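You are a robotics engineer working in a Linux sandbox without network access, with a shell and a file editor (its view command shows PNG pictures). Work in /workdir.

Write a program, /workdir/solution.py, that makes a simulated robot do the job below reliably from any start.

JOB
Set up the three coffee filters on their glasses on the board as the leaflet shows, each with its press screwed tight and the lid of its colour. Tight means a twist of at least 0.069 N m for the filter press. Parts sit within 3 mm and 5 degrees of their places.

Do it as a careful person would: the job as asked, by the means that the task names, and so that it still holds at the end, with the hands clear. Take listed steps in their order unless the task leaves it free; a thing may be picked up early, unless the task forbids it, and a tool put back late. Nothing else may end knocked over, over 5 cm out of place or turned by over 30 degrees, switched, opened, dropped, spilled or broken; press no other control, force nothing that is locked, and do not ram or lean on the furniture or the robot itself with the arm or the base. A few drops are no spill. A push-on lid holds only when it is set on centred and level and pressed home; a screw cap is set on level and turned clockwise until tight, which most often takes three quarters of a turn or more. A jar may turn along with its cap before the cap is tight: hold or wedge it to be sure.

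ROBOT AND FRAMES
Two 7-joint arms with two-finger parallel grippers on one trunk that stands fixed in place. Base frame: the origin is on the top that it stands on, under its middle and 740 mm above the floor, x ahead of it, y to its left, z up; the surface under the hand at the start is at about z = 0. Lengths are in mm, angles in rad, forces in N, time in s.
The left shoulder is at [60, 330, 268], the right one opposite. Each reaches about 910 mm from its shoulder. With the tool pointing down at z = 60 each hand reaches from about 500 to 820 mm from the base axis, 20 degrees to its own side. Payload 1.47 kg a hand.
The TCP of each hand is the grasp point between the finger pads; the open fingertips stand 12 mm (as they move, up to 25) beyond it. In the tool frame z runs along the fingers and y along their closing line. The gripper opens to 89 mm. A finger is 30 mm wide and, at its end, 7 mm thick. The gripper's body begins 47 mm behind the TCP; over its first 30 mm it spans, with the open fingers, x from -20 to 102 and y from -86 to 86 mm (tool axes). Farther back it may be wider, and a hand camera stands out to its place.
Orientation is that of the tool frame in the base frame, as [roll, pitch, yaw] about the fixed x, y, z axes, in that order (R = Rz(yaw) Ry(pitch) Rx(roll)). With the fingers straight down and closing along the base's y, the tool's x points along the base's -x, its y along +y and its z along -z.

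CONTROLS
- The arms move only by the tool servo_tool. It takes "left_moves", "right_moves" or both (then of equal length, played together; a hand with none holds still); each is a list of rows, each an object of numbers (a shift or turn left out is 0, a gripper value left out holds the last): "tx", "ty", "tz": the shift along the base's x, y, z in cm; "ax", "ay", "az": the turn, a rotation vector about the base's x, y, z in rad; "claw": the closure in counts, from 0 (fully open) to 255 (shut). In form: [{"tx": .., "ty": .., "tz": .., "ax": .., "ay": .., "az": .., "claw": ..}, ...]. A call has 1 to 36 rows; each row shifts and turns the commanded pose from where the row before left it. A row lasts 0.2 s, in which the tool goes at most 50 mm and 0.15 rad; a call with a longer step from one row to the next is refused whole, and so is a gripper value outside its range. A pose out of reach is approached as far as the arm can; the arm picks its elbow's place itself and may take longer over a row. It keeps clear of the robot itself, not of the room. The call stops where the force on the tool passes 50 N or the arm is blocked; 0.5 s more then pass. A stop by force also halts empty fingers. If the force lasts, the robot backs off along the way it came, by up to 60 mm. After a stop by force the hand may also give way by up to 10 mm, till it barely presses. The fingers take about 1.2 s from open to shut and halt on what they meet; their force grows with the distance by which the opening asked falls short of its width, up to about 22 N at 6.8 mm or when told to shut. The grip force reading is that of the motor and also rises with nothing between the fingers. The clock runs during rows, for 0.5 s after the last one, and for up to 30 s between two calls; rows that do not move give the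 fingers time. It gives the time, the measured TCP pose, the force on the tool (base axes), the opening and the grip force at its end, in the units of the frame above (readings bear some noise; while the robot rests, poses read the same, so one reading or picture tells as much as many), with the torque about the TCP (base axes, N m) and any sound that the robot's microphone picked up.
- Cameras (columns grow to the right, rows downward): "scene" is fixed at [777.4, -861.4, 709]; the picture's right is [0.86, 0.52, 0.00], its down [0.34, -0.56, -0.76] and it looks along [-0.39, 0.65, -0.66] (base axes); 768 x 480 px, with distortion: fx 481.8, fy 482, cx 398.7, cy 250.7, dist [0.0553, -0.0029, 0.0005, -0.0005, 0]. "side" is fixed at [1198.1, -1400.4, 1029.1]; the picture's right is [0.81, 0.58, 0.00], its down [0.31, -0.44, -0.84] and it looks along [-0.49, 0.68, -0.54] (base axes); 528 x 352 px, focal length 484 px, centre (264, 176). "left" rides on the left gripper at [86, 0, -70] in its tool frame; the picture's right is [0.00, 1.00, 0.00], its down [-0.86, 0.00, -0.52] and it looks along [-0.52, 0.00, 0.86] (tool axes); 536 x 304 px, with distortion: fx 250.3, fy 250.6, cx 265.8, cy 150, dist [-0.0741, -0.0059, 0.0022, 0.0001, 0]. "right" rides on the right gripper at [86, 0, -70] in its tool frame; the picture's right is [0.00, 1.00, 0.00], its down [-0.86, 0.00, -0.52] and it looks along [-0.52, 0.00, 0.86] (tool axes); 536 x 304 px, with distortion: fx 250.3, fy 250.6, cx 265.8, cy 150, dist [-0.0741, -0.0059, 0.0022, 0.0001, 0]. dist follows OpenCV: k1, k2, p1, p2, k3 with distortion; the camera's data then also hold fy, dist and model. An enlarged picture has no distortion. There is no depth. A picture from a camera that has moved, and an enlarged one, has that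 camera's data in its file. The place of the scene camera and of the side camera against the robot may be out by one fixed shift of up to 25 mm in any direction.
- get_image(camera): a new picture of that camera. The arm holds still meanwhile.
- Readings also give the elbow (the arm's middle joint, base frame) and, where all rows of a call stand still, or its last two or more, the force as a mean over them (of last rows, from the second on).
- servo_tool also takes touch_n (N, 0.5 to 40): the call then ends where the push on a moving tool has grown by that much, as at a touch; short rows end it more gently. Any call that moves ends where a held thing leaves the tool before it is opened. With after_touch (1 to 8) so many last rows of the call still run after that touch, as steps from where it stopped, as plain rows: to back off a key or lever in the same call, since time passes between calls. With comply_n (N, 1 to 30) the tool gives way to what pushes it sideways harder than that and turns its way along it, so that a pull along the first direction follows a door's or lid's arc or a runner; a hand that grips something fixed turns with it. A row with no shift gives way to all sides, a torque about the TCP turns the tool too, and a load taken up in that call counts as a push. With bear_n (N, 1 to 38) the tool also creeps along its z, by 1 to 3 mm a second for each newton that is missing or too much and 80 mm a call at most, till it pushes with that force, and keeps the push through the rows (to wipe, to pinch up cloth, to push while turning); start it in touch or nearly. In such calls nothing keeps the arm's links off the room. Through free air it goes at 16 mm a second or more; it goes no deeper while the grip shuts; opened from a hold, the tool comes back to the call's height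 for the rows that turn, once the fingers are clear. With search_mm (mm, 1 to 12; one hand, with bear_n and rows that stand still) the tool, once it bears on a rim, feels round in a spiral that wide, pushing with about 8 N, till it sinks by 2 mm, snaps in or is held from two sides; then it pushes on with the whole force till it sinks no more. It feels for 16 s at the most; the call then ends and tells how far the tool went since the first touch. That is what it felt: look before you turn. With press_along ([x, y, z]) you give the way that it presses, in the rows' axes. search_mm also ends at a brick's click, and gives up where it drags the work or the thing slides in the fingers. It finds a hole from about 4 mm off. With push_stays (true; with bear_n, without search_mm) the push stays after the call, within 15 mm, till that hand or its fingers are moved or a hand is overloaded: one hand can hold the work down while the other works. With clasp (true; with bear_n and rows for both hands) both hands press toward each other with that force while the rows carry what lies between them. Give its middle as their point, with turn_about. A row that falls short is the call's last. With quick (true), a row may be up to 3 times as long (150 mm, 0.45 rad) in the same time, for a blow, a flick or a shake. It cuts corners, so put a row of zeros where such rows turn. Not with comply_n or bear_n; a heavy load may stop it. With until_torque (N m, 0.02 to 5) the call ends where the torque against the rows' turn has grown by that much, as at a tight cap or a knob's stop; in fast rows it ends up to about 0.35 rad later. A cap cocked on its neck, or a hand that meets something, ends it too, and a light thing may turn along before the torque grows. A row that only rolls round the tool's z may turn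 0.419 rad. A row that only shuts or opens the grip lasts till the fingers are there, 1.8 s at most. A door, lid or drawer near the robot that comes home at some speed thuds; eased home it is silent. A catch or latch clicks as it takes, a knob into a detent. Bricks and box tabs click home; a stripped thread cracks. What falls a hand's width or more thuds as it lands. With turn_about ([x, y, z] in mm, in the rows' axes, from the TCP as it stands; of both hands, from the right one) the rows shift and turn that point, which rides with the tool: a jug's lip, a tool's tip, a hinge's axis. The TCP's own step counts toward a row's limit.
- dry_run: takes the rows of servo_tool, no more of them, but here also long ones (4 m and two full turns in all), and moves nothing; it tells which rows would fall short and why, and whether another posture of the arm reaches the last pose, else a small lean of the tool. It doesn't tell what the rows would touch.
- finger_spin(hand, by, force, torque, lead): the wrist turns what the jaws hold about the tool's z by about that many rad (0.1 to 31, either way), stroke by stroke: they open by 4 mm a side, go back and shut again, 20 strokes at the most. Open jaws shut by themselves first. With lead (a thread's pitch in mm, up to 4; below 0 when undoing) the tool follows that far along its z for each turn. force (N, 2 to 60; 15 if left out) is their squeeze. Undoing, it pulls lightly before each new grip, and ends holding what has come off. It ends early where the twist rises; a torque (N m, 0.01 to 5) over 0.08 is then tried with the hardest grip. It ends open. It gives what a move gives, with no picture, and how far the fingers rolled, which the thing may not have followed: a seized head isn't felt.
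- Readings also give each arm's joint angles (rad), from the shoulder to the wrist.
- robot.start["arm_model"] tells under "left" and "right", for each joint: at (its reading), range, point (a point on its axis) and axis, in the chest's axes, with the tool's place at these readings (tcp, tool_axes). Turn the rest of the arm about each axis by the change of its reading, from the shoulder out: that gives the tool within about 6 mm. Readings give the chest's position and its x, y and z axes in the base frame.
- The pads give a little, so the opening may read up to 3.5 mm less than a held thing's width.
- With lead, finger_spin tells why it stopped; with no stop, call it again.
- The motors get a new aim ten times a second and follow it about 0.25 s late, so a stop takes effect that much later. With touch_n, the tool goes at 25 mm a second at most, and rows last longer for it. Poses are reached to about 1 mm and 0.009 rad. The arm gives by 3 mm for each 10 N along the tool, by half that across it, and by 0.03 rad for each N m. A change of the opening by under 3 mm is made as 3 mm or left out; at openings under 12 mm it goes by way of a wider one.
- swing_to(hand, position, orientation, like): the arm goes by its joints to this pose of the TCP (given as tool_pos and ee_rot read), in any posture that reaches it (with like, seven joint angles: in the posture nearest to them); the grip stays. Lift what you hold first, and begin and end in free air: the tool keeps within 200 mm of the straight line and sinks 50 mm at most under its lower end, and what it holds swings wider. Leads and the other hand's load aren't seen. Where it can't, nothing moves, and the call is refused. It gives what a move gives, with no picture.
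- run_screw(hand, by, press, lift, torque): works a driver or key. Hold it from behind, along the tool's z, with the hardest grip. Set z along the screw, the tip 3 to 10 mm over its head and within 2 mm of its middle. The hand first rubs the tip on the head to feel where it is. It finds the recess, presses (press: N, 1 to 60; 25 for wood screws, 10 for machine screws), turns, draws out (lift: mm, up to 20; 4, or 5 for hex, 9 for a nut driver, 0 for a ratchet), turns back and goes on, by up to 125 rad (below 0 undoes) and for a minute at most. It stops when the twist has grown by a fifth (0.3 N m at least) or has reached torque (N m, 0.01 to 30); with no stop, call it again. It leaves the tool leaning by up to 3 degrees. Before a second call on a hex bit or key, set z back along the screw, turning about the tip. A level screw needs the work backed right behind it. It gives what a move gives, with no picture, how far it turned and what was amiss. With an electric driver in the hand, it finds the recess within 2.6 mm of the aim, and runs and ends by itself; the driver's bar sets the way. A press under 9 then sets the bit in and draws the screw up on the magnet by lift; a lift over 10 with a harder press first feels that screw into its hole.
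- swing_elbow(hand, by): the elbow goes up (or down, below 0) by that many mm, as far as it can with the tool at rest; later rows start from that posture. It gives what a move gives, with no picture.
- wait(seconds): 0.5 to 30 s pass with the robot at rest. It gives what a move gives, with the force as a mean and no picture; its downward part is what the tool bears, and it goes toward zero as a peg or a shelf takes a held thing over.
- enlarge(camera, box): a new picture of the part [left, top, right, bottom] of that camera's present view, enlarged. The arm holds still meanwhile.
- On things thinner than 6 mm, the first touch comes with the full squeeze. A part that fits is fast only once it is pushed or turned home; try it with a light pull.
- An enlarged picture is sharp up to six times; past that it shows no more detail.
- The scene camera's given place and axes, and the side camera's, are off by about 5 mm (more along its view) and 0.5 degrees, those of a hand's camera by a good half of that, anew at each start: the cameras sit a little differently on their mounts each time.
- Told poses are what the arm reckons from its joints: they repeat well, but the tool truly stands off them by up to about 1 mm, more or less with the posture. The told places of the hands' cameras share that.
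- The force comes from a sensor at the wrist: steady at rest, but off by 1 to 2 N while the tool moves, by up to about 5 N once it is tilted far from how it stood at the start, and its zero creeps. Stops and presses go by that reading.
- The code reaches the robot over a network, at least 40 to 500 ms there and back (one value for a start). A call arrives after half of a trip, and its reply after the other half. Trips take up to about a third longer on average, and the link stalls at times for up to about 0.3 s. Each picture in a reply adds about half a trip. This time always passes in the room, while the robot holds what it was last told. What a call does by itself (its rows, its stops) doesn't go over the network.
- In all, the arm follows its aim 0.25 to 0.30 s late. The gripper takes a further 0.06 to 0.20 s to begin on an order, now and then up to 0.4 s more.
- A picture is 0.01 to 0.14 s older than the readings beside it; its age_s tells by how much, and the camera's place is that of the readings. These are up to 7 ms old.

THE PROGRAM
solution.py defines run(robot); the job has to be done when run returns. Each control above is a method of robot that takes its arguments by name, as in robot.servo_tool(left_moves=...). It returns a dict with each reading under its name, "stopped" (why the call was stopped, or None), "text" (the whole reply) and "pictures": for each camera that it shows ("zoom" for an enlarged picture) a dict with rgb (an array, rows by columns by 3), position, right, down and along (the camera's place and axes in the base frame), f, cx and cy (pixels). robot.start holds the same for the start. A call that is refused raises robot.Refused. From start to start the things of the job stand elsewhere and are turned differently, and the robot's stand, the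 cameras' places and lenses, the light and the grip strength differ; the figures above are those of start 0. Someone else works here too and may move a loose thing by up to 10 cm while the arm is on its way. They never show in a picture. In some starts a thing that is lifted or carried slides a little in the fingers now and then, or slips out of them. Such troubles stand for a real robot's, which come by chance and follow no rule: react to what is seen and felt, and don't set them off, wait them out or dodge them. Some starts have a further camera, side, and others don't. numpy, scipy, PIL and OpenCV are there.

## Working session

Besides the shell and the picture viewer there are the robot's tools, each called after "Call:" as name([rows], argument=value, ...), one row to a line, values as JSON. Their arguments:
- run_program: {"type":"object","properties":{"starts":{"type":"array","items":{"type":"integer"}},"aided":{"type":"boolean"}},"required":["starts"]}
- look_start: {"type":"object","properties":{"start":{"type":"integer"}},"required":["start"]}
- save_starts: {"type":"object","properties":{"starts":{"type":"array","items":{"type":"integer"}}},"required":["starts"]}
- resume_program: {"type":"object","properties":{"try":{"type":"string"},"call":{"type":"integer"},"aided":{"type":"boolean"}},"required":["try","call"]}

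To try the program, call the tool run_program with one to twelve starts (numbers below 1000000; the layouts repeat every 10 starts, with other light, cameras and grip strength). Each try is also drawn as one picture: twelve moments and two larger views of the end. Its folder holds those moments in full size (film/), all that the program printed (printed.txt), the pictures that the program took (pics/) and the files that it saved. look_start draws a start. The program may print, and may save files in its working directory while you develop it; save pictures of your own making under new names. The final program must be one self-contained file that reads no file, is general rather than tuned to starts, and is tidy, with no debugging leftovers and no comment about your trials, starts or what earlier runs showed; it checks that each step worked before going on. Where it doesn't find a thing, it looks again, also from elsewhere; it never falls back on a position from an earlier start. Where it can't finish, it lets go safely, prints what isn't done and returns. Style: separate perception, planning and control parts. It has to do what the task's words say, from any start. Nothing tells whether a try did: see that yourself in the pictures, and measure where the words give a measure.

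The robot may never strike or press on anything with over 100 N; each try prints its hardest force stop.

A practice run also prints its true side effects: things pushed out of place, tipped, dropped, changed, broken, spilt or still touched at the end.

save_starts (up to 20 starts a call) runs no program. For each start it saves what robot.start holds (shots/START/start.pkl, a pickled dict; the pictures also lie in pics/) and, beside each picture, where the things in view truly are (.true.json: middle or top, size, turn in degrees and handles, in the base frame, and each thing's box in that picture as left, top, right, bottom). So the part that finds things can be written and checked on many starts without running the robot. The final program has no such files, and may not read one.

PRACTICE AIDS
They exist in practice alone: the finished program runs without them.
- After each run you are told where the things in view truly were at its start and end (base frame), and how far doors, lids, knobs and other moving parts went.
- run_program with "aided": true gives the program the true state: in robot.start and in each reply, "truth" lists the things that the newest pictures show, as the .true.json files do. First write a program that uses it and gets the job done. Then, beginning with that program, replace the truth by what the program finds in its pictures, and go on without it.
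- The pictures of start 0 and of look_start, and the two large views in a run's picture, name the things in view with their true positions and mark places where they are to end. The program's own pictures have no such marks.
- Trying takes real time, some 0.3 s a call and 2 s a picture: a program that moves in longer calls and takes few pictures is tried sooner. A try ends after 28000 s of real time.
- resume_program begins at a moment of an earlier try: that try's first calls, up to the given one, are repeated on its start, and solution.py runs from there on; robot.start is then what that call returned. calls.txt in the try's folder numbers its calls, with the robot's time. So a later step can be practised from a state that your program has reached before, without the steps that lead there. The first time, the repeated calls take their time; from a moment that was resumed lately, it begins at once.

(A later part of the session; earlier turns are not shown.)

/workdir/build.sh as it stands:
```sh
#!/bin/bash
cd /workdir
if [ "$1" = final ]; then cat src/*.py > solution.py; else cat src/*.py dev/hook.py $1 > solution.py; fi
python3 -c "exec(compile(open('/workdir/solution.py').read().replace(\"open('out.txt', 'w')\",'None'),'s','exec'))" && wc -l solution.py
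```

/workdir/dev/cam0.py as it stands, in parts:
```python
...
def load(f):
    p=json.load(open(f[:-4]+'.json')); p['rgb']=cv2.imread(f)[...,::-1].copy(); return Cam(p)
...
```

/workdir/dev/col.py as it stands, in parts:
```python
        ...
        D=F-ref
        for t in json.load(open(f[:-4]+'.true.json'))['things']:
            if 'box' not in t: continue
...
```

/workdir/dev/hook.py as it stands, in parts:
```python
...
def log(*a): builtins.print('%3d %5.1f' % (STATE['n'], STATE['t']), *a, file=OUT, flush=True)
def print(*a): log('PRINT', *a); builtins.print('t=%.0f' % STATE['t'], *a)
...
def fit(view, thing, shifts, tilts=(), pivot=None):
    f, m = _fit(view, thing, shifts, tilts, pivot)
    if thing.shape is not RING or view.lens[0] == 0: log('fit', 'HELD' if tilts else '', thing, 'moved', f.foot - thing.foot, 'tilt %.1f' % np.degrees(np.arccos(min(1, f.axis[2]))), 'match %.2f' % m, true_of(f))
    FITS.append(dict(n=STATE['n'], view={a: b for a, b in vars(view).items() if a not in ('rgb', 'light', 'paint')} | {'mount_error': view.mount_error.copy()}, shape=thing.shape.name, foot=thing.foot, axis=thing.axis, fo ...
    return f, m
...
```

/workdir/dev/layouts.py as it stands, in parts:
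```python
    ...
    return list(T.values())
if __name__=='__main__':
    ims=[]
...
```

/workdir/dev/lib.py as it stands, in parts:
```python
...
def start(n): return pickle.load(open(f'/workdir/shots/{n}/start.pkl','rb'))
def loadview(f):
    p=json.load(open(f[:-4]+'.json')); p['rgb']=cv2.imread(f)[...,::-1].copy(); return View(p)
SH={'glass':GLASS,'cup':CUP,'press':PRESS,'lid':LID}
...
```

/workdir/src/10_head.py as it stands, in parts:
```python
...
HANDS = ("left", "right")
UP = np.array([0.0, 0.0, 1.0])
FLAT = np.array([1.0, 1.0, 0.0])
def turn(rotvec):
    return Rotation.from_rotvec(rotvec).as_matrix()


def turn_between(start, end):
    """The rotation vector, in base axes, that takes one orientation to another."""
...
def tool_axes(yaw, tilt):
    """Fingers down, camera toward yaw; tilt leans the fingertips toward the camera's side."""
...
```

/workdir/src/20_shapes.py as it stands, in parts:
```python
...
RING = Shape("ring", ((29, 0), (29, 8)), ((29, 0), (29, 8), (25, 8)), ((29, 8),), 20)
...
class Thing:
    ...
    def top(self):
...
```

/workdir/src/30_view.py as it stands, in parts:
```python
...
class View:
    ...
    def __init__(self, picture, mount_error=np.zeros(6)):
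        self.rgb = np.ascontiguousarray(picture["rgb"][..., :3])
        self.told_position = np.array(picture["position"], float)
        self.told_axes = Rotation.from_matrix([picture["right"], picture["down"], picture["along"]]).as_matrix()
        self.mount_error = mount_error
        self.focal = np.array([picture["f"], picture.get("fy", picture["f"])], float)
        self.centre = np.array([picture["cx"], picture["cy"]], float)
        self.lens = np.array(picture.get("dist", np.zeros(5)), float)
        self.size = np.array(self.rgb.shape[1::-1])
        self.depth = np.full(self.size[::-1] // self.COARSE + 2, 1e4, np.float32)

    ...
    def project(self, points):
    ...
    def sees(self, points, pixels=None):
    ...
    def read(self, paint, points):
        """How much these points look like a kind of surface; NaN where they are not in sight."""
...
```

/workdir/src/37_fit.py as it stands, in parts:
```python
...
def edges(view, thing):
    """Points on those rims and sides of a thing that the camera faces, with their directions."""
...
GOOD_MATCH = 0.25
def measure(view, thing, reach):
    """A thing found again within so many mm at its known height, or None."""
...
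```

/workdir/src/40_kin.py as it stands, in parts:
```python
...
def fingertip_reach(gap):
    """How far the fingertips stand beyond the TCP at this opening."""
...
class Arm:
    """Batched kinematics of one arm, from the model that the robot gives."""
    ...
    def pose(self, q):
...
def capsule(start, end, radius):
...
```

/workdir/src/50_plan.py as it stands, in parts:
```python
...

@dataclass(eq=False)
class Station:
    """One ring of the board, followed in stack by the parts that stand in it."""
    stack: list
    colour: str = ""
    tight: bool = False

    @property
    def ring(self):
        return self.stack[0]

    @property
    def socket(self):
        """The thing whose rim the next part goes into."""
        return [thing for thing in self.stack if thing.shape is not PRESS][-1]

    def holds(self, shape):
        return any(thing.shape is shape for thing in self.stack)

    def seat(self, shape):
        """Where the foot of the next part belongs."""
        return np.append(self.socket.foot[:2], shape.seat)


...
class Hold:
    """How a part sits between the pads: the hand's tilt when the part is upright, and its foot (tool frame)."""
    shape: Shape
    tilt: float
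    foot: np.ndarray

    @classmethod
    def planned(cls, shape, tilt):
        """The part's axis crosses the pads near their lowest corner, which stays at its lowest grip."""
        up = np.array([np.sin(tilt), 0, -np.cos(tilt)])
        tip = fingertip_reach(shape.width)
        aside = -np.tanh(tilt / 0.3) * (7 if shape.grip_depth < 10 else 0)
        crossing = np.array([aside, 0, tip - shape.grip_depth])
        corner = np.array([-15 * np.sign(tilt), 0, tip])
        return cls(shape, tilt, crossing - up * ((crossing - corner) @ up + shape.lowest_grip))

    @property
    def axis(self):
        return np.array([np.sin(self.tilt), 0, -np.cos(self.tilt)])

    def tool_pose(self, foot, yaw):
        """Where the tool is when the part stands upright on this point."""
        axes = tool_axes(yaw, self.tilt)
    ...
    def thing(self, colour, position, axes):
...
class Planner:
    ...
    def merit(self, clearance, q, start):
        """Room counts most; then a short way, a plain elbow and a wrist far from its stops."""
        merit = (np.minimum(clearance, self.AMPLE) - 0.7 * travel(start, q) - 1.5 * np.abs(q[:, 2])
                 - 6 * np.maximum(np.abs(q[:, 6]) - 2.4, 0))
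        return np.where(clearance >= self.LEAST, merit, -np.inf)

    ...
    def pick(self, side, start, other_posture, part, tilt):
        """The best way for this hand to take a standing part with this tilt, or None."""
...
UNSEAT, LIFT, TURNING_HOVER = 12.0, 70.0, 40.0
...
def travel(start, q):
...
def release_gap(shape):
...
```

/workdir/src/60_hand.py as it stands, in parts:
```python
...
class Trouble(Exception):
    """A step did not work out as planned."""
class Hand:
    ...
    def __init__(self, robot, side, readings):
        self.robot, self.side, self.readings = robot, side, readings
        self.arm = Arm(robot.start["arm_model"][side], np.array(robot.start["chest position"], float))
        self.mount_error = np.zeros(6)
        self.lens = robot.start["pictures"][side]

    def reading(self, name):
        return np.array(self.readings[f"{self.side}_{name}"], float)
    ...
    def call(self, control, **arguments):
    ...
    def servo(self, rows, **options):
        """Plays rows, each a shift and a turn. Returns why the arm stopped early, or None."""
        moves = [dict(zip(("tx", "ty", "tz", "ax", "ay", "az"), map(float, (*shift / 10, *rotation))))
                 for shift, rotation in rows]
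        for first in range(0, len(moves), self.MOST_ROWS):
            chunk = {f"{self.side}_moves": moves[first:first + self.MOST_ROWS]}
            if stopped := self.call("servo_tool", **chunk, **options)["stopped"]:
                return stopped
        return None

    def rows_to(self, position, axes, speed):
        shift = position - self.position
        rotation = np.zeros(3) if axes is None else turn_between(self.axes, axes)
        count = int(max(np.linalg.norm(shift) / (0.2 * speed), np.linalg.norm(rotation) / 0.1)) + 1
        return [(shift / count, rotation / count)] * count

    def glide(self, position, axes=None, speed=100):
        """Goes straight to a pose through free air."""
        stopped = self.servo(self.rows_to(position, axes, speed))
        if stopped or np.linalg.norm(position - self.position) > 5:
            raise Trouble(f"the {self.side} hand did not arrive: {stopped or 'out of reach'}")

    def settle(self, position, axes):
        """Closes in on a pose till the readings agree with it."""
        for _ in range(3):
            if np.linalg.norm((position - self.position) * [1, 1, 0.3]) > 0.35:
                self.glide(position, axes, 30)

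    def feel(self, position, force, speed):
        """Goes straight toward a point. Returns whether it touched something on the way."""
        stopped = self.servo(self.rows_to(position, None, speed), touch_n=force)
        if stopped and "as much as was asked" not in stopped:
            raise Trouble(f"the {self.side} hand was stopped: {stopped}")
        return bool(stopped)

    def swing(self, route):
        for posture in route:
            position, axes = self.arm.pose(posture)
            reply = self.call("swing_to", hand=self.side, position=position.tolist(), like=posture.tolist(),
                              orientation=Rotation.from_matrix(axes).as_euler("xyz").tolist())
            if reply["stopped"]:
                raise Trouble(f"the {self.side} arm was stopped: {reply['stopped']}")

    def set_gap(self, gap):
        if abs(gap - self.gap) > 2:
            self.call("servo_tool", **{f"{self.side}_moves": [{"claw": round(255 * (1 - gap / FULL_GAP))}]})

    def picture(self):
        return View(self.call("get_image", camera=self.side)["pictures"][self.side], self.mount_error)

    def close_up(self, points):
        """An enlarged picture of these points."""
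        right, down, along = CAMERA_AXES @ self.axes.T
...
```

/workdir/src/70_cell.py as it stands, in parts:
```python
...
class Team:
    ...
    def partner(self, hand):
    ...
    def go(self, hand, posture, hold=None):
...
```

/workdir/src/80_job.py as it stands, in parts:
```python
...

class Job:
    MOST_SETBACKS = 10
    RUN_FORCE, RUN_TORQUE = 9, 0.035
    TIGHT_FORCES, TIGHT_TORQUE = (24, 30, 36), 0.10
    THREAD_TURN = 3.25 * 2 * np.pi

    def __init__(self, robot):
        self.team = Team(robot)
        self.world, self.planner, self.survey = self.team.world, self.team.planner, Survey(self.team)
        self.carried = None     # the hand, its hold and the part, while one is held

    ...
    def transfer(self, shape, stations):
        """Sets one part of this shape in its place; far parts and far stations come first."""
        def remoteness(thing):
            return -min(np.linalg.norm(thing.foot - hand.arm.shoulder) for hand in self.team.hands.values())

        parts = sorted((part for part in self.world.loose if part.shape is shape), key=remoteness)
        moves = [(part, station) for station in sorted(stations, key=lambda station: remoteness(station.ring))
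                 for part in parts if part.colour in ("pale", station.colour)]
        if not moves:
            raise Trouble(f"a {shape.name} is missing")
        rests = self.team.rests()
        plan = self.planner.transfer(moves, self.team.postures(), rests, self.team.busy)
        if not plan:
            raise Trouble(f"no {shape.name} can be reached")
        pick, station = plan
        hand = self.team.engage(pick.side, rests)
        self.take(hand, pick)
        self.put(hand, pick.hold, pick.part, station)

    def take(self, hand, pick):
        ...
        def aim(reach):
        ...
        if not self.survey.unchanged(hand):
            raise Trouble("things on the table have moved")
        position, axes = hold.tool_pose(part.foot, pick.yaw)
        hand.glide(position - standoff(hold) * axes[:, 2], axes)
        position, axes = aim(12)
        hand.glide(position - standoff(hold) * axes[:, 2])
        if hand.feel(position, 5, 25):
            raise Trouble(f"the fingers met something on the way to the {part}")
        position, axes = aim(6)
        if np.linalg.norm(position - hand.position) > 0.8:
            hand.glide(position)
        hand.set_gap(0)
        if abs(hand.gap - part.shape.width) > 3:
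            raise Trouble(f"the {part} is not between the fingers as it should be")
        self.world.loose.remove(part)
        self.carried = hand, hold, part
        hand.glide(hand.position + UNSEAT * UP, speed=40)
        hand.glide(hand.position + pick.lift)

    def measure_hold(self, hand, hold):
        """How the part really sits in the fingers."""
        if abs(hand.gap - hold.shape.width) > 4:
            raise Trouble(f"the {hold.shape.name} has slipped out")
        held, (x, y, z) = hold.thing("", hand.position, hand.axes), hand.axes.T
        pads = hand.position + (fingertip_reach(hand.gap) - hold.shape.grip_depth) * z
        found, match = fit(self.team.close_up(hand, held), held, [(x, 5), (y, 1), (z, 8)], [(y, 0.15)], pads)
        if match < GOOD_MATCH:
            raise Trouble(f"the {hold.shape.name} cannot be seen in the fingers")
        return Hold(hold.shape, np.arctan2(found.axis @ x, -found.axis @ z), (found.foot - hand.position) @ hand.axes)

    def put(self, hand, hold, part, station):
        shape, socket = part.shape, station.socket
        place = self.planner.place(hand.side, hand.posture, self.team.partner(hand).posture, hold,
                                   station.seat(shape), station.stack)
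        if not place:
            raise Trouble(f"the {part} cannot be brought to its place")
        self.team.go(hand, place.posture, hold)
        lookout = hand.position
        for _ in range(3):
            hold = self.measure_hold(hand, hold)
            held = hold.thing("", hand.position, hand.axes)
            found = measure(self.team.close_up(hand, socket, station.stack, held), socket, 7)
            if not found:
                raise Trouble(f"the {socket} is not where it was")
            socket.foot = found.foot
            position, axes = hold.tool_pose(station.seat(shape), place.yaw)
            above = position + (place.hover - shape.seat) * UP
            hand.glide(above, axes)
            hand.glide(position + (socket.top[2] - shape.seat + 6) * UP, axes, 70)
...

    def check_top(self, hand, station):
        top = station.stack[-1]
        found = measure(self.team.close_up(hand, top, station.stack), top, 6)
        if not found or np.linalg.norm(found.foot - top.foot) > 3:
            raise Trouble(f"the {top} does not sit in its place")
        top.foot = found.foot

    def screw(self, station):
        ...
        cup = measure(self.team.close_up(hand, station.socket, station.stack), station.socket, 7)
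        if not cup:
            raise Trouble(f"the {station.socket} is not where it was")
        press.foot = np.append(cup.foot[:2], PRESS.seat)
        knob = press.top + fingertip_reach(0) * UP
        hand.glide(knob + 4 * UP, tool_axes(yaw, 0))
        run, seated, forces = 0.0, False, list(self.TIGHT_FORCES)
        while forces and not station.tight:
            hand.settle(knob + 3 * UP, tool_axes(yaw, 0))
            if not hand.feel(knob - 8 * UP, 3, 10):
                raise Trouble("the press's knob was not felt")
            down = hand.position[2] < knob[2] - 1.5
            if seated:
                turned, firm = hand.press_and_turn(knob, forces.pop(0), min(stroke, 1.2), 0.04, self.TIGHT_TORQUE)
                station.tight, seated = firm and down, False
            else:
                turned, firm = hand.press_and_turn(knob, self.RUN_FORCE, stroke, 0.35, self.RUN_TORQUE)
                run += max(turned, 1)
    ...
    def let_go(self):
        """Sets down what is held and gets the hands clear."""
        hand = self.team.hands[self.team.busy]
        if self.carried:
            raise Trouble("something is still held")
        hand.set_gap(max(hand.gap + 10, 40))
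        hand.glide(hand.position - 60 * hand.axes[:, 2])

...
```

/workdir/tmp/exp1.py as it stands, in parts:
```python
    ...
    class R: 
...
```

```bash
cd /workdir && cat > dev/swings.py <<'E'
exec(open('dev/lib.py').read())
def stats(a,b,arm):
    P,A=arm.pose(np.linspace(a,b,41)); line=np.linspace(P[0],P[-1],41)
    return 'chord %.0f sag %.0f dq %.2f len %.0f'%(capsule(P[0],P[-1],0)(P).max(),min(P[0,2],P[-1,2])-P[:,2].min(),np.abs(b-a).max(),np.linalg.norm(P[0]-P[-1]))
for d in sys.argv[1:]:
    st=start(int(d.split('start')[1].strip('/'))%10); L,_=pickle.load(open(d+'/log.pkl','rb'))
    arms={h:Arm(st['arm_model'][h],np.array([0,0,268.])) for h in HANDS}; R={}
    for s,c,k,r in L:
        if c=='swing_to' and R:
            a,b=np.array(R[s+'_joint angles']),np.array(r[s+'_joint angles'])
            print(s,stats(a,b,arms[s]),'dt %.1f'%(r['time_s']-R['time_s']),'off %.2f'%np.abs(b-k['like']).max(),a,b)
        R.update(r)
E
python3 dev/swings.py runs/018_start3
```

```text
right chord 3 sag 0 dq 1.42 len 118 dt 3.0 off 0.04 [ 0.64 -0.17  0.04  1.79  0.01  1.52 -2.46] [ 0.48 -0.03  0.04  1.74 -0.15  1.52 -1.04]
right chord 12 sag 0 dq 0.71 len 116 dt 2.6 off 0.02 [ 0.48 -0.03  0.04  1.74 -0.15  1.52 -1.04] [ 0.48 -0.13 -0.02  2.06  0.56  1.03 -1.35]
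right chord 29 sag 0 dq 0.74 len 339 dt 2.4 off 0.02 [ 0.48 -0.13 -0.02  2.06  0.56  1.03 -1.35] [ 0.02 -0.33 -0.02  1.7  -0.    1.77 -1.35]
left chord 36 sag 0 dq 0.70 len 260 dt 1.8 off 0.02 [ 1.32 -0.57 -0.72  1.96 -0.36  1.62 -2.48] [ 0.78 -0.06 -0.02  2.15  0.    1.06 -2.38]
left chord 21 sag 0 dq 0.87 len 113 dt 2.2 off 0.15 [ 0.78 -0.06 -0.02  2.15  0.    1.06 -2.38] [ 0.6   0.06 -0.15  2.36  0.87  0.67 -1.8 ]
left chord 6 sag 0 dq 1.28 len 57 dt 2.6 off 0.06 [ 0.6   0.06 -0.15  2.36  0.87  0.67 -1.8 ] [ 0.68  0.08 -0.15  2.12  0.39  0.91 -0.53]
left chord 2 sag 0 dq 1.15 len 51 dt 2.2 off 0.01 [ 0.68  0.08 -0.15  2.12  0.39  0.91 -0.53] [ 0.64  0.26 -0.01  1.99  0.01  0.9   0.63]
left chord 4 sag 0 dq 1.49 len 106 dt 2.8 off 0.12 [ 0.64  0.26 -0.01  1.99  0.01  0.9   0.63] [ 0.67 -0.02 -0.12  2.11 -0.01  1.05  2.12]
left chord 13 sag 0 dq 0.75 len 124 dt 2.0 off 0.07 [ 0.67 -0.02 -0.12  2.11 -0.01  1.05  2.12] [ 0.87  0.16  0.06  2.2  -0.75  0.87  1.98]
left chord 104 sag 0 dq 1.10 len 475 dt 4.0 off 0.03 [ 0.87  0.16  0.06  2.2  -0.75  0.87  1.98] [-0.24 -0.66  0.01  2.12  0.01  1.68  1.96]
right chord 44 sag 0 dq 0.97 len 400 dt 2.2 off 0.09 [ 0.02 -0.34 -0.02  1.7  -0.    1.77 -1.35] [ 0.43 -0.03  0.09  2.21  0.68  0.8  -1.49]
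right chord 5 sag 0 dq 0.87 len 96 dt 2.1 off 0.08 [ 0.43 -0.03  0.09  2.21  0.68  0.8  -1.49] [ 0.69  0.25  0.08  2.   -0.03  0.9  -2.36]
right chord 1 sag 0 dq 3.06 len 45 dt 4.7 off 0.02 [ 0.69  0.25  0.08  2.   -0.03  0.9  -2.36] [ 0.72  0.35 -0.02  1.86  0.01  0.94  0.7 ]
right chord 3 sag 0 dq 1.49 len 107 dt 2.8 off 0.05 [ 0.72  0.35 -0.02  1.86  0.01  0.94  0.7 ] [ 0.68  0.07 -0.05  2.    0.01  1.07  2.19]
right chord 12 sag 0 dq 0.72 len 125 dt 2.1 off 0.02 [ 0.68  0.07 -0.05  2.    0.01  1.07  2.19] [ 0.98  0.28  0.02  2.04 -0.71  0.93  1.98]
right chord 22 sag 0 dq 1.04 len 309 dt 7.0 off 0.12 [ 0.98  0.28  0.02  2.04 -0.71  0.93  1.98] [ 1.49  0.12  0.12  1.86 -0.43  1.97  2.66]
right chord 21 sag 0 dq 0.66 len 243 dt 2.9 off 0.01 [ 1.49  0.12  0.12  1.86 -0.43  1.97  2.66] [ 1.13  0.22  0.09  1.45 -0.65  1.78  2.  ]
right chord 36 sag 0 dq 0.78 len 376 dt 1.9 off 0.08 [ 1.13  0.22  0.09  1.45 -0.65  1.78  2.  ] [ 0.77  1.   -0.09  0.67 -0.83  1.25  1.44]
left chord 35 sag 0 dq 0.66 len 297 dt 3.1 off 0.08 [-0.24 -0.66  0.02  2.12  0.01  1.68  1.96] [-0.76  0.   -0.08  1.54 -0.    1.6   1.96]
right chord 58 sag 0 dq 1.60 len 197 dt 2.7 off 0.02 [ 0.77  1.   -0.09  0.67 -0.83  1.25  1.44] [ 0.35  0.9   0.03  1.32  0.1   0.19 -0.15]
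right chord 98 sag 0 dq 1.44 len 622 dt 2.8 off 0.01 [ 0.37  1.1   0.    0.9   0.08  0.42 -0.11] [ 0.01 -0.34 -0.01  1.7  -0.    1.77 -0.1 ]
```

```bash
cd /workdir && python3 - <<'E'
import re
p='src/60_hand.py'; s=open(p).read()
a=s.index("    def swing(self, route):"); b=s.index("    def set_gap")
s=s[:a]+'''    def swing(self, route):
        """Goes by straight joint paths through these postures; a stretch that is refused is halved."""
        for posture in route:
            position, axes = self.arm.pose(posture)
            try:
                reply = self.call("swing_to", hand=self.side, position=position.tolist(), like=posture.tolist(),
                                  orientation=Rotation.from_matrix(axes).as_euler("xyz").tolist())
            except Trouble:
                if travel(self.posture, posture) > 0.2:
                    self.swing([(self.posture + posture) / 2, posture])
                else:
                    self.glide(position, axes)
                continue
            if reply["stopped"]:
                raise Trouble(f"the {self.side} arm was stopped: {reply['stopped']}")

'''+s[b:]
open(p,'w').write(s)
p='src/50_plan.py'; s=open(p).read()
s=s.replace('''                 - 6 * np.maximum(np.abs(q[:, 6]) - 2.4, 0))''','''                 - 6 * np.maximum(np.abs(q[:, 6]) - 2.4, 0) - 2 * np.maximum(np.abs(q[:, 4]) - 1.2, 0))''')
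open(p,'w').write(s)
E
./build.sh
```

```text
1805 solution.py
```

Call:
run_program(starts=[3], aided=true)

```text
start 3: the program ran to its end; ended at 125 s after 81 calls; force stops 0; side effects: drip glass is still touched; picture: runs/020_start3/film.png
truly, at the start (base frame, mm): serving board middle [454.0, 25.0, 14.0], turned 174.0 degrees; small glass middle [606.0, -102.0, 38.0], turned 174.0 degrees; red filter cup middle [219.0, -132.0, 27.0], turned -170.0 degrees; red filter lid middle [763.0, 179.0, 21.0], turned 153.0 degrees; small glass middle [712.0, -56.0, 38.0], turned -165.0 degrees; gold filter cup middle [97.0, -76.0, 27.0], turned -175.0 degrees; gold filter lid middle [703.0, 47.0, 21.0], turned 157.0 degrees; small glass middle [857.0, -19.0, 38.0], turned -166.0 degrees; blue filter cup middle [346.0, -146.0, 27.0], turned -180.0 degrees; blue filter lid middle [833.0, 76.0, 21.0], turned -170.0 degrees; filter press middle [237.0, -26.0, 23.0], turned 168.0 degrees; filter press middle [245.0, 68.0, 23.0], turned -163.0 degrees; filter press middle [25.0, 133.0, 23.0], turned 173.0 degrees; leaflet middle [500.0, -335.0, 133.0], turned -180.0 degrees
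truly, at the end (base frame, mm): serving board middle [454.0, 25.0, 14.0], turned 174.0 degrees; small glass middle [606.0, -102.0, 38.0], turned 174.0 degrees; red filter cup middle [219.0, -132.0, 27.0], turned -170.0 degrees; red filter lid middle [763.0, 179.0, 21.0], turned 153.0 degrees; small glass middle [712.0, -56.0, 38.0], turned -165.0 degrees; gold filter cup middle [97.0, -76.0, 27.0], turned -175.0 degrees; gold filter lid middle [703.0, 47.0, 21.0], turned 157.0 degrees; small glass middle [416.0, -346.0, 434.0], turned -83.0 degrees; blue filter cup middle [346.0, -146.0, 27.0], turned -180.0 degrees; blue filter lid middle [833.0, 76.0, 21.0], turned -170.0 degrees; filter press middle [237.0, -26.0, 23.0], turned 168.0 degrees; filter press middle [245.0, 68.0, 23.0], turned -163.0 degrees; filter press middle [25.0, 133.0, 23.0], turned 173.0 degrees; leaflet middle [500.0, -335.0, 133.0], turned -180.0 degrees
t=122 Setback: the glass does not go into its place
t=122 Stopped: something is still held
```

```bash
cd /workdir && sed -n '/>> take/,$p' runs/020_start3/out.txt | cut -c1-230; ls runs/020_start3/pics | tail -20
```

```text
 38  66.3 >> take cpu 9
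 39  67.5    r servo  [732.1  54.2 281.3] F [-1.1 -0.1  0.4] Tz 0.07 gap 69.9  
 40  70.3    r swing  [810.7 -43.9 128.3] F [-0.6  0.   0.5] Tz -0.03 gap 69.9  
 41  70.3 chart blue lid 836,76 0.74/1.0 | red lid 768,176 0.73/1.0 | press 860,-16 0.73/1.0 | press 888,-32 0.43/1.0
 42  72.0    r servo  [831.7 -34.1 103.2] F [-0.6 -0.1  0.4] Tz -0.02 gap 69.9  
 43  72.0 fit  glass moved [-6.1  0.8  0. ] tilt 0.0 match 0.39 err [ 0.9 -0.2 -0.5] tilt 0
 44  73.2    r servo  [825.9 -33.8 101.6] F [-0.9 -0.4  0.3] Tz -0.01 gap 69.9  
 45  75.7    r servo {'touch_n': 5} [852.5 -21.2  69.5] F [-0.5 -0.3  0.4] Tz 0.00 gap 69.9  
 46  75.7 fit  glass moved [0. 0. 0.] tilt 0.0 match 0.41 err [ 0.9 -0.2 -0.5] tilt 0
 47  78.0    r servo  [853.1 -20.9  69.8] F [-0.7 -0.4  0.4] Tz 0.02 gap 52.2  
 48  79.2    r servo  [852.9 -21.2  81.4] F [-0.5 -0.3 -0.8] Tz -0.01 gap 52.2  
 49  80.7    r servo  [853.1 -21.  151. ] F [-0.5 -0.4 -0.6] Tz 0.00 gap 52.2  
 49  80.7 took glass right tilt 42 merit 21
 49  80.7 >> put glass cpu 9
 50  83.5    r swing  [593.6 -51.7 200. ] F [-0.1 -0.8 -0.6] Tz 0.00 gap 52.2  
 51  84.8    r swing  [513.7 -93.1 148.9] F [-0.6 -0.3 -0.9] Tz -0.05 gap 52.2  
 52  84.8 fit HELD glass moved [ 0.9 -0.9 -2.2] tilt 0.2 match 0.55 err [ 1.2 -0.7 -3.4] tilt 0
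 53  84.8 fit  gold ring moved [ 0.8 -0.8  0. ] tilt 0.0 match 0.57 
 54  87.3    r servo  [548.8  11.5 152.7] F [-0.4 -0.4 -0.4] Tz -0.04 gap 52.2  
 55  88.8    r servo  [547.6  10.7 105.6] F [-0.2 -0.2 -0.3] Tz -0.03 gap 52.2  
 56  89.7    r servo  [548.5  11.5 103.5] F [-0.6 -0.5 -0.6] Tz -0.06 gap 52.2  
 57  90.6    r servo  [548.2  11.6 102.3] F [-0.7 -0.5 -0.9] Tz -0.07 gap 52.2  
 58  93.2    r servo {'touch_n': 3} [548.1  12.3  89.1] F [-0.5  0.   0.9] Tz -0.05 gap 52.2 stopped in row 9 (right hand): the force on the tool changed by as much as was asked; the commanded pose now l 
 59  94.7    r servo  [548.   11.1 151.4] F [-0.1  0.  -0.3] Tz -0.02 gap 52.2  
 60  96.6    r servo  [513.2 -93.2 149.7] F [-0.3 -0.3 -0.6] Tz -0.03 gap 52.2  
 61  96.6 fit HELD glass moved [ 0.1  0.2 -0.6] tilt 0.2 match 0.55 err [ 1.8 -0.5 -3.2] tilt 0
 62  96.6 fit  gold ring moved [-0.4  0.   0. ] tilt 0.0 match 0.55 
 63  99.3    r servo  [548.4  11.  151.9] F [-0.5 -0.3 -0.6] Tz -0.05 gap 52.2  
 64 100.8    r servo  [547.3  11.3 106.3] F [-0.2 -0.2 -0.5] Tz -0.02 gap 52.2  
 65 101.7    r servo  [547.4  11.7 103.2] F [-0.3 -0.3 -0.6] Tz -0.03 gap 52.2  
 66 102.6    r servo  [547.7  10.3 103.4] F [-0.7 -0.3 -0.3] Tz -0.07 gap 52.2  
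 67 103.5    r servo  [548.   12.1 103.3] F [-0.4 -0.2 -0.4] Tz -0.04 gap 52.2  
 68 106.2    r servo {'touch_n': 3} [548.3  10.9  89.2] F [-0.1  0.2  0.9] Tz -0.02 gap 52.2 stopped in row 9 (right hand): the force on the tool changed by as much as was asked; the commanded pose now l 
 69 107.7    r servo  [546.4  10.9 152.1] F [-0.5 -0.3 -0.4] Tz -0.05 gap 52.2  
 70 109.5    r servo  [513.9 -92.3 148.9] F [-0.5 -0.2 -0.8] Tz -0.04 gap 52.2  
 71 109.5 fit HELD glass moved [-0.2 -0.1  0.3] tilt 0.4 match 0.56 err [ 1.5  0.1 -2.7] tilt 0
 72 109.5 fit  gold ring moved [0.1 0.  0. ] tilt 0.0 match 0.57 
 73 112.1    r servo  [548.9  12.  152.3] F [-0.6 -0.4 -0.6] Tz -0.06 gap 52.2  
 74 113.6    r servo  [548.1  10.6 105.5] F [-0.2 -0.1 -0.1] Tz -0.02 gap 52.2  
 75 114.5    r servo  [547.4  11.1 103.1] F [-0.4 -0.4 -0.4] Tz -0.04 gap 52.2  
 76 115.3    r servo  [548.7  11.3 103.3] F [-0.1  0.2 -0.5] Tz -0.02 gap 52.2  
 77 116.2    r servo  [547.8  11.1 102.9] F [-0.2  0.1 -0.5] Tz -0.04 gap 52.2  
 78 118.9    r servo {'touch_n': 3} [548.2  11.1  89. ] F [0.  0.1 0.3] Tz -0.02 gap 52.2 stopped in row 9 (right hand): the force on the tool changed by as much as was asked; the commanded pose now l 
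 79 120.4    r servo  [547.4  10.9 151.9] F [-0.4 -0.2 -0.7] Tz -0.04 gap 52.2  
 80 122.3    r servo  [513.3 -92.8 149.5] F [-0.8 -0.2 -0.6] Tz -0.07 gap 52.2  
 80 122.3 PRINT Setback: the glass does not go into its place
 80 122.3 >> let_go cpu 10
 80 122.3 PRINT Stopped: something is still held
 81 124.9    r swing  [ 409.9 -330.3  460.2] F [-0.5 -0.1 -0.8] Tz 0.00 gap 52.2  
 81 124.9 end cpu 10
045_right.json
045_right.png
050_right.json
050_right.png
053_zoom.json
053_zoom.png
056_zoom.json
056_zoom.png
064_zoom.json
064_zoom.png
065_zoom.json
065_zoom.png
075_zoom.json
075_zoom.png
076_zoom.json
076_zoom.png
087_zoom.json
087_zoom.png
088_zoom.json
088_zoom.png
```

```bash
cd /workdir && cat > dev/follow.py <<'E'
exec(open('dev/lib.py').read())
L,_=pickle.load(open(sys.argv[1]+'/log.pkl','rb')); cmd=None; R={}
for i,(s,c,k,r) in enumerate(L):
    if c=='swing_to': cmd=np.array(k['position']); print(i+1,'swing  meas-cmd',np.array(r[s+'_tool_pos'])-cmd); cmd=np.array(r[s+'_tool_pos'])
    elif c=='servo_tool' and cmd is not None:
        sh=sum(np.array([m.get(a,0) for a in('tx','ty','tz')])*10 for m in k[s+'_moves']); cmd=cmd+sh
        print(i+1,'rows',len(k[s+'_moves']),'shift',sh,'meas-cmd',np.array(r[s+'_tool_pos'])-cmd,'rot',r[s+'_ee_rot'],(r['stopped'] or '')[60:])
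        if r['stopped']: cmd=np.array(r[s+'_tool_pos'])
E
python3 dev/follow.py runs/020_start3 | tail -36 | cut -c1-250
```

```text
36 swing  meas-cmd [0.26 0.3  0.91]
38 swing  meas-cmd [ 0.46 -0.96 -0.2 ]
39 rows 1 shift [0 0 0] meas-cmd [ 357.4 -624.3 -118.5] rot [-3.14, -0.908, -0.526] 
40 swing  meas-cmd [ 0.18 -0.09 -0.15]
42 rows 2 shift [ 21.22   9.62 -25.86] meas-cmd [-0.22  0.18  0.76] rot [-3.14, -0.735, 0.419] 
44 rows 1 shift [-5.84  0.63 -0.76] meas-cmd [-0.18 -0.15 -0.08] rot [3.142, -0.735, 0.419] 
45 rows 9 shift [ 27.    12.37 -32.03] meas-cmd [-0.58  0.08 -0.15] rot [-3.14, -0.735, 0.419] 
47 rows 1 shift [0 0 0] meas-cmd [0.02 0.38 0.15] rot [-3.14, -0.735, 0.417] 
48 rows 2 shift [ 0.  0. 12.] meas-cmd [-0.18  0.08 -0.25] rot [-3.14, -0.735, 0.417] 
49 rows 4 shift [ 0.  0. 70.] meas-cmd [ 0.02  0.28 -0.65] rot [-3.14, -0.733, 0.417] 
50 swing  meas-cmd [-0.53  0.04  0.43]
51 swing  meas-cmd [-0.6   0.2  -0.67]
54 rows 6 shift [ 34.43 104.5    2.89] meas-cmd [0.67 0.1  0.91] rot [3.135, -0.731, 1.262] 
55 rows 4 shift [ -0.67  -0.1  -46.91] meas-cmd [ 0.14 -0.6   0.73] rot [-3.138, -0.736, 1.257] 
56 rows 1 shift [ 0.53  0.7  -2.81] meas-cmd [ 0.51 -0.5   1.44] rot [-3.14, -0.736, 1.257] 
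57 rows 1 shift [-0.37 -0.1  -0.71] meas-cmd [ 0.58 -0.3   0.95] rot [-3.138, -0.736, 1.257] 
58 rows 9 shift [ -0.07  -0.2  -16.51] meas-cmd [0.54 0.6  4.27] rot [-3.14, -0.736, 1.257]  by as much as was asked; the commanded pose now lies on the row's line, as far along as the tool got
59 rows 4 shift [ 0.03 -0.9  62.69] meas-cmd [-0.13 -0.3  -0.39] rot [-3.138, -0.736, 1.255] 
60 rows 6 shift [ -34.3 -104.2   -2.5] meas-cmd [-0.63 -0.4   0.41] rot [-3.138, -0.736, 1.257] 
63 rows 6 shift [ 34.5  104.42   2.67] meas-cmd [ 0.07 -0.62 -0.06] rot [3.136, -0.731, 1.258] 
64 rows 4 shift [ -0.7    0.22 -45.53] meas-cmd [-0.33 -0.54 -0.13] rot [3.138, -0.731, 1.258] 
65 rows 1 shift [ 0.4  -0.08 -2.93] meas-cmd [-0.62 -0.06 -0.3 ] rot [-3.138, -0.738, 1.255] 
66 rows 1 shift [ 0.3  -0.48  0.17] meas-cmd [-0.62 -0.98 -0.27] rot [-3.138, -0.738, 1.253] 
67 rows 1 shift [-0.    0.92 -0.03] meas-cmd [-0.32 -0.09 -0.34] rot [3.136, -0.731, 1.258] 
68 rows 9 shift [ -0.3   -0.88 -16.93] meas-cmd [ 0.29 -0.41  2.48] rot [3.138, -0.731, 1.258]  by as much as was asked; the commanded pose now lies on the row's line, as far along as the tool got
69 rows 4 shift [-0.6   0.32 63.17] meas-cmd [-1.3  -0.32 -0.27] rot [3.138, -0.731, 1.258] 
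70 rows 6 shift [ -32.7 -104.    -3.2] meas-cmd [-1.1   0.48 -0.27] rot [3.136, -0.731, 1.258] 
73 rows 6 shift [ 34.06 103.52   3.19] meas-cmd [-0.15  1.26 -0.06] rot [3.14, -0.74, 1.257] 
74 rows 4 shift [ -0.94  -0.78 -46.21] meas-cmd [-0.01  0.64 -0.66] rot [-3.133, -0.735, 1.253] 
75 rows 1 shift [-0.14  0.62 -2.41] meas-cmd [-0.57  0.52 -0.65] rot [3.133, -0.733, 1.265] 
76 rows 1 shift [ 0.56  0.12 -0.01] meas-cmd [ 0.17  0.6  -0.45] rot [-3.142, -0.74, 1.258] 
77 rows 1 shift [-0.74 -0.08 -0.21] meas-cmd [ 0.01  0.48 -0.64] rot [-3.136, -0.735, 1.248] 
78 rows 9 shift [  0.16   0.12 -16.81] meas-cmd [0.26 0.35 2.27] rot [-3.138, -0.736, 1.25]  by as much as was asked; the commanded pose now lies on the row's line, as far along as the tool got
79 rows 4 shift [-0.24  0.12 63.09] meas-cmd [-0.56 -0.32 -0.19] rot [-3.137, -0.735, 1.248] 
80 rows 6 shift [ -33.7 -104.    -3. ] meas-cmd [-0.96 -0.02  0.41] rot [-3.137, -0.735, 1.249] 
81 swing  meas-cmd [ 0.22 -0.43  0.2 ]
```

```bash
cd /workdir && cat > dev/showfit.py <<'E'
exec(open('dev/lib.py').read())
d=sys.argv[1]; L,F=pickle.load(open(d+'/log.pkl','rb')); SH['ring']=RING
pics={}
for f in glob.glob(d+'/pics/*.json'):
    if f.endswith('true.json'): continue
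    p=json.load(open(f)); pics[f[:-5]+'.png']=p
def view_of(x):
    v=x['view']
    f=min(pics,key=lambda f:np.abs(np.array(pics[f]['position'])-v['told_position']).sum()+abs(pics[f]['f']-v['focal'][0])+abs(pics[f]['cx']-v['centre'][0])+abs(pics[f]['cy']-v['centre'][1])+0.001*abs(int(os.path.basename(f)[:3])-x['n']))
    w=loadview(f); vars(w).update(v); return w
if __name__=='__main__':
  ims=[]
  for n in map(int,sys.argv[2:]):
    for x in F:
        if x['n']!=n: continue
        v=view_of(x); im=v.rgb[...,::-1].copy(); th=Thing(SH[x['shape']],'',*x['found']); P,_=edges(v,th)
        for p,s in zip(v.project(P),v.sees(P)): cv2.circle(im,tuple(np.round(p*8).astype(int)),8,(255,0,255) if s else (90,90,90),-1,cv2.LINE_AA,3)
        cv2.putText(im,'%d %s %.2f'%(n,x['shape'],x['match']),(5,15),0,.5,(0,255,255),1); ims.append(cv2.resize(im,(536,306)))
  c=min(3,len(ims)); ims+=[ims[0]*0]*(-len(ims)%c)
  cv2.imwrite('tmp/fit.png',np.vstack([np.hstack(ims[i:i+c]) for i in range(0,len(ims),c)]))
E
python3 dev/showfit.py runs/020_start3 43 46 52 53 61 62
```

```text
(no output)
```

View /workdir/tmp/fit.png

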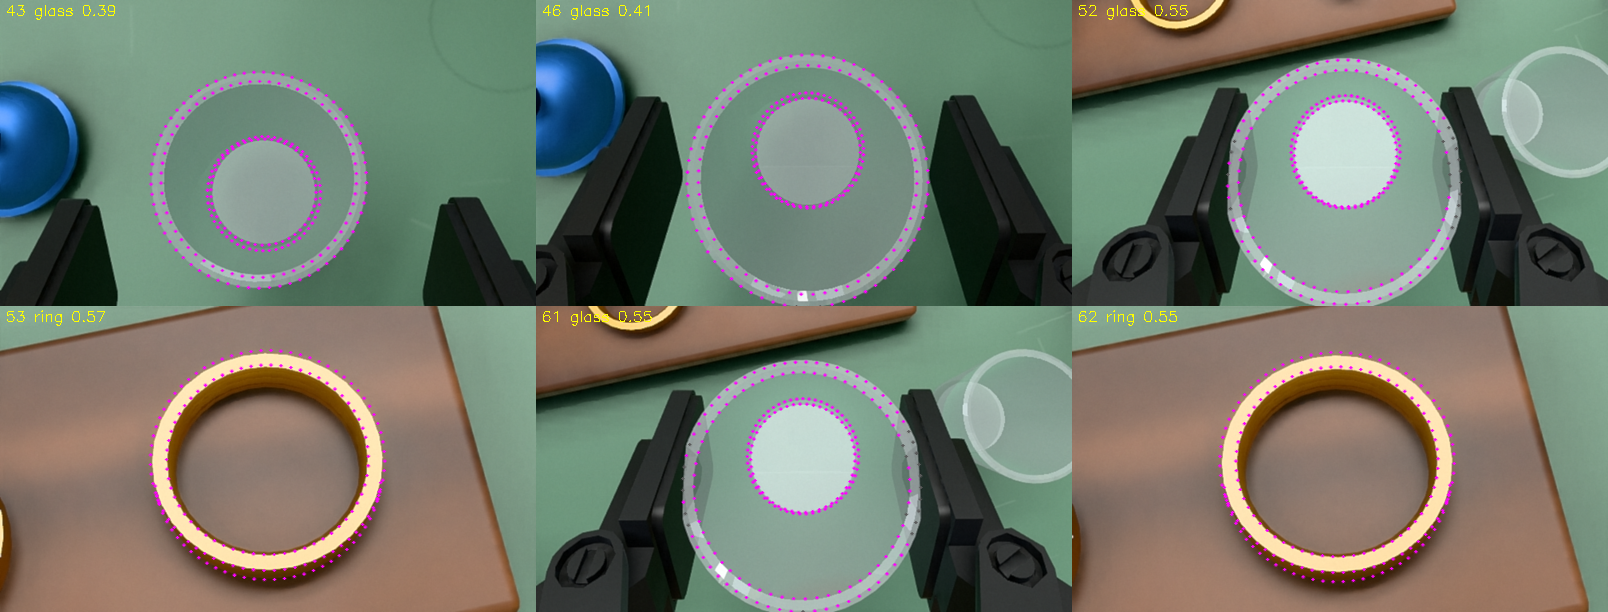

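```bash
cd /workdir && python3 - <<'E'
p='src/60_hand.py'; s=open(p).read()
s=s.replace('''        self.lens = robot.start["pictures"][side]
''','''        self.lens = robot.start["pictures"][side]
        self.aim, self.aim_axes = self.position, self.axes      # the commanded pose, which rows start from
''')
s=s.replace('''            if stopped := self.call("servo_tool", **chunk, **options)["stopped"]:
                return stopped
        return None

    def rows_to(self, position, axes, speed):
        shift = position - self.position
        rotation = np.zeros(3) if axes is None else turn_between(self.axes, axes)
''','''            if stopped := self.call("servo_tool", **chunk, **options)["stopped"]:
                break
        for shift, rotation in rows:
            self.aim, self.aim_axes = self.aim + shift, turn(rotation) @ self.aim_axes
        self.review_aim()
        return stopped

    def review_aim(self):
        """The reading scatters about the commanded pose; it is trusted only where the two clearly part."""
        off = self.position - self.aim
        self.aim = self.aim + np.where(np.abs(off) > 1.8, off, 0)
        if np.linalg.norm(turn_between(self.aim_axes, self.axes)) > 0.02:
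            self.aim_axes = self.axes

    def rows_to(self, position, axes, speed):
        shift = position - self.aim
        rotation = np.zeros(3) if axes is None else turn_between(self.aim_axes, axes)
''')
a=s.index("    def settle("); b=s.index("    def feel(")
s=s[:a]+s[b:]
s=s.replace('''                continue
            if reply["stopped"]:''','''                continue
            self.aim, self.aim_axes = position, axes
            self.review_aim()
            if reply["stopped"]:''')
open(p,'w').write(s)

p='src/50_plan.py'; s=open(p).read()
s=s.replace('''    @property
    def axis(self):
        return np.array([np.sin(self.tilt), 0, -np.cos(self.tilt)])
''','''    @classmethod
    def of(cls, thing, position, axes):
        x, _, z = thing.axis @ axes
        return cls(thing.shape, np.arctan2(x, -z), (thing.foot - position) @ axes)

    @property
    def axis(self):
        return np.array([np.sin(self.tilt), 0, -np.cos(self.tilt)])
''')
open(p,'w').write(s)

p='src/80_job.py'; s=open(p).read()
s=s.replace('''class Job:
''','''@dataclass
class Load:
    """A part in a hand: its hold at the grasp, and the hold that the picture suggested at that moment."""
    hand: Hand
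    part: Thing
    hold: Hold
    looked: Hold


class Job:
''')
s=s.replace("        self.carried = None     # the hand, its hold and the part, while one is held","        self.load = None")
s=s.replace("        self.put(hand, pick.hold, pick.part, station)","        self.put(station)")
a=s.index("        position, axes = aim(6)"); b=s.index("    def check_top")
s=s[:a]+'''        position, axes = aim(6)
        if np.linalg.norm(position - hand.position) > 1.2:
            hand.glide(position)
        hand.set_gap(0)
        if abs(hand.gap - part.shape.width) > 3:
            raise Trouble(f"the {part} is not between the fingers as it should be")
        view = self.team.close_up(hand, part)
        hold = Hold.of(measure(view, part, 3) or part, hand.position, hand.axes)
        self.load = Load(hand, part, hold, self.see_hold(hand, view, hold, 4))
        self.world.loose.remove(part)
        hand.glide(hand.position + UNSEAT * UP, speed=40)
        hand.glide(hand.position + pick.lift)

    @staticmethod
    def see_hold(hand, view, hold, reach):
        held, (x, y, z) = hold.thing("", hand.position, hand.axes), hand.axes.T
        pads = hand.position + (fingertip_reach(hand.gap) - hold.shape.grip_depth) * z
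        found, match = fit(view, held, [(x, reach), (y, 1), (z, reach)], [(y, 0.02 * reach)], pads)
        if match < GOOD_MATCH:
            raise Trouble(f"the {hold.shape.name} cannot be seen in the fingers")
        return Hold.of(found, hand.position, hand.axes)

    def present_hold(self):
        """The hold at the grasp, moved by as much as the part has since slid in the picture."""
        hand, hold, looked = self.load.hand, self.load.hold, self.load.looked
        if abs(hand.gap - hold.shape.width) > 4:
            raise Trouble(f"the {self.load.part} has slipped out")
        view = self.team.close_up(hand, hold.thing("", hand.position, hand.axes))
        looks = self.see_hold(hand, view, looked, 8)
        slid, tipped = looks.foot - looked.foot, looks.tilt - looked.tilt
        if np.linalg.norm(slid) < 1.2 and abs(tipped) < 0.025:
            return hold
        return Hold(hold.shape, hold.tilt + tipped, hold.foot + slid)

    def put(self, station):
        hand, part, hold = self.load.hand, self.load.part, self.load.hold
        shape, socket = part.shape, station.socket
        place = self.planner.place(hand.side, hand.posture, self.team.partner(hand).posture, hold,
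                                   station.seat(shape), station.stack)
        if not place:
            raise Trouble(f"the {part} cannot be brought to its place")
        self.team.go(hand, place.posture, hold)
        lookout = hand.position
        for _ in range(3):
            hold = self.present_hold()
            held = hold.thing("", hand.position, hand.axes)
            found = measure(self.team.close_up(hand, socket, station.stack, held), socket, 7)
            if not found:
                raise Trouble(f"the {socket} is not where it was")
            socket.foot = found.foot
            position, axes = hold.tool_pose(station.seat(shape), place.yaw)
            above = position + (place.hover - shape.seat) * UP
            hand.glide(above, axes)
            hand.glide(position + (socket.top[2] - shape.seat + 6) * UP, axes, 70)
            touched = hand.feel(position - 6 * UP, 3, 10)
            if touched and abs(hand.position[2] - position[2]) < 3:
                break
            hand.glide(above)
            hand.glide(lookout)
        else:
            raise Trouble(f"the {part} does not go into its place")
        hand.set_gap(release_gap(shape))
        self.load = None
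        station.stack.append(replace(part, foot=station.seat(shape)))
        hand.glide(above)
        self.check_top(hand, station)

'''+s[b:]
s=s.replace("            hand.settle(knob + 3 * UP, tool_axes(yaw, 0))\n","            if np.linalg.norm((hand.position - knob) * FLAT) > 1.2:\n                hand.glide(knob + 4 * UP, tool_axes(yaw, 0))\n")
s=s.replace("if self.carried:","if self.load:")
open(p,'w').write(s)
E
./build.sh
```

```text
1839 solution.py
```

Call:
run_program(starts=[3], aided=true)

```text
start 3: the program ran to its end; ended at 1983 s after 1548 calls; force stops 0; side effects: none; picture: runs/021_start3/film.png
truly, at the start (base frame, mm): serving board middle [454.0, 25.0, 14.0], turned 174.0 degrees; small glass middle [606.0, -102.0, 38.0], turned 174.0 degrees; red filter cup middle [219.0, -132.0, 27.0], turned -170.0 degrees; red filter lid middle [763.0, 179.0, 21.0], turned 153.0 degrees; small glass middle [712.0, -56.0, 38.0], turned -165.0 degrees; gold filter cup middle [97.0, -76.0, 27.0], turned -175.0 degrees; gold filter lid middle [703.0, 47.0, 21.0], turned 157.0 degrees; small glass middle [857.0, -19.0, 38.0], turned -166.0 degrees; blue filter cup middle [346.0, -146.0, 27.0], turned -180.0 degrees; blue filter lid middle [833.0, 76.0, 21.0], turned -170.0 degrees; filter press middle [237.0, -26.0, 23.0], turned 168.0 degrees; filter press middle [245.0, 68.0, 23.0], turned -163.0 degrees; filter press middle [25.0, 133.0, 23.0], turned 173.0 degrees; leaflet middle [500.0, -335.0, 133.0], turned -180.0 degrees
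truly, at the end (base frame, mm): serving board middle [455.0, 25.0, 14.0], turned 174.0 degrees; small glass middle [361.0, 34.0, 58.0], turned -102.0 degrees; red filter cup middle [551.0, 16.0, 116.0], turned -68.0 degrees; red filter lid middle [763.0, 179.0, 21.0], turned 153.0 degrees; small glass middle [456.0, 25.0, 58.0], turned -93.0 degrees; gold filter cup middle [456.0, 24.0, 116.0], turned -175.0 degrees; gold filter lid middle [703.0, 47.0, 21.0], turned 157.0 degrees; small glass middle [551.0, 16.0, 58.0], turned -144.0 degrees; blue filter cup middle [361.0, 34.0, 116.0], turned -132.0 degrees; blue filter lid middle [833.0, 76.0, 21.0], turned -170.0 degrees; filter press middle [551.0, 16.0, 134.0], turned -6.0 degrees; filter press middle [245.0, 68.0, 23.0], turned -163.0 degrees; filter press middle [25.0, 133.0, 23.0], turned 173.0 degrees; leaflet middle [500.0, -335.0, 133.0], turned -180.0 degrees
t=389 Setback: the press does not come tight
t=549 Setback: the press does not come tight
t=708 Setback: the press does not come tight
t=869 Setback: the press does not come tight
t=1027 Setback: the press does not come tight
t=1188 Setback: the press does not come tight
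t=1347 Setback: the press does not come tight
t=1504 Setback: the press does not come tight
t=1663 Setback: the press does not come tight
t=1821 Setback: the press does not come tight
t=1981 Setback: the press does not come tight
t=1981 Stopped: the press does not come tight
```

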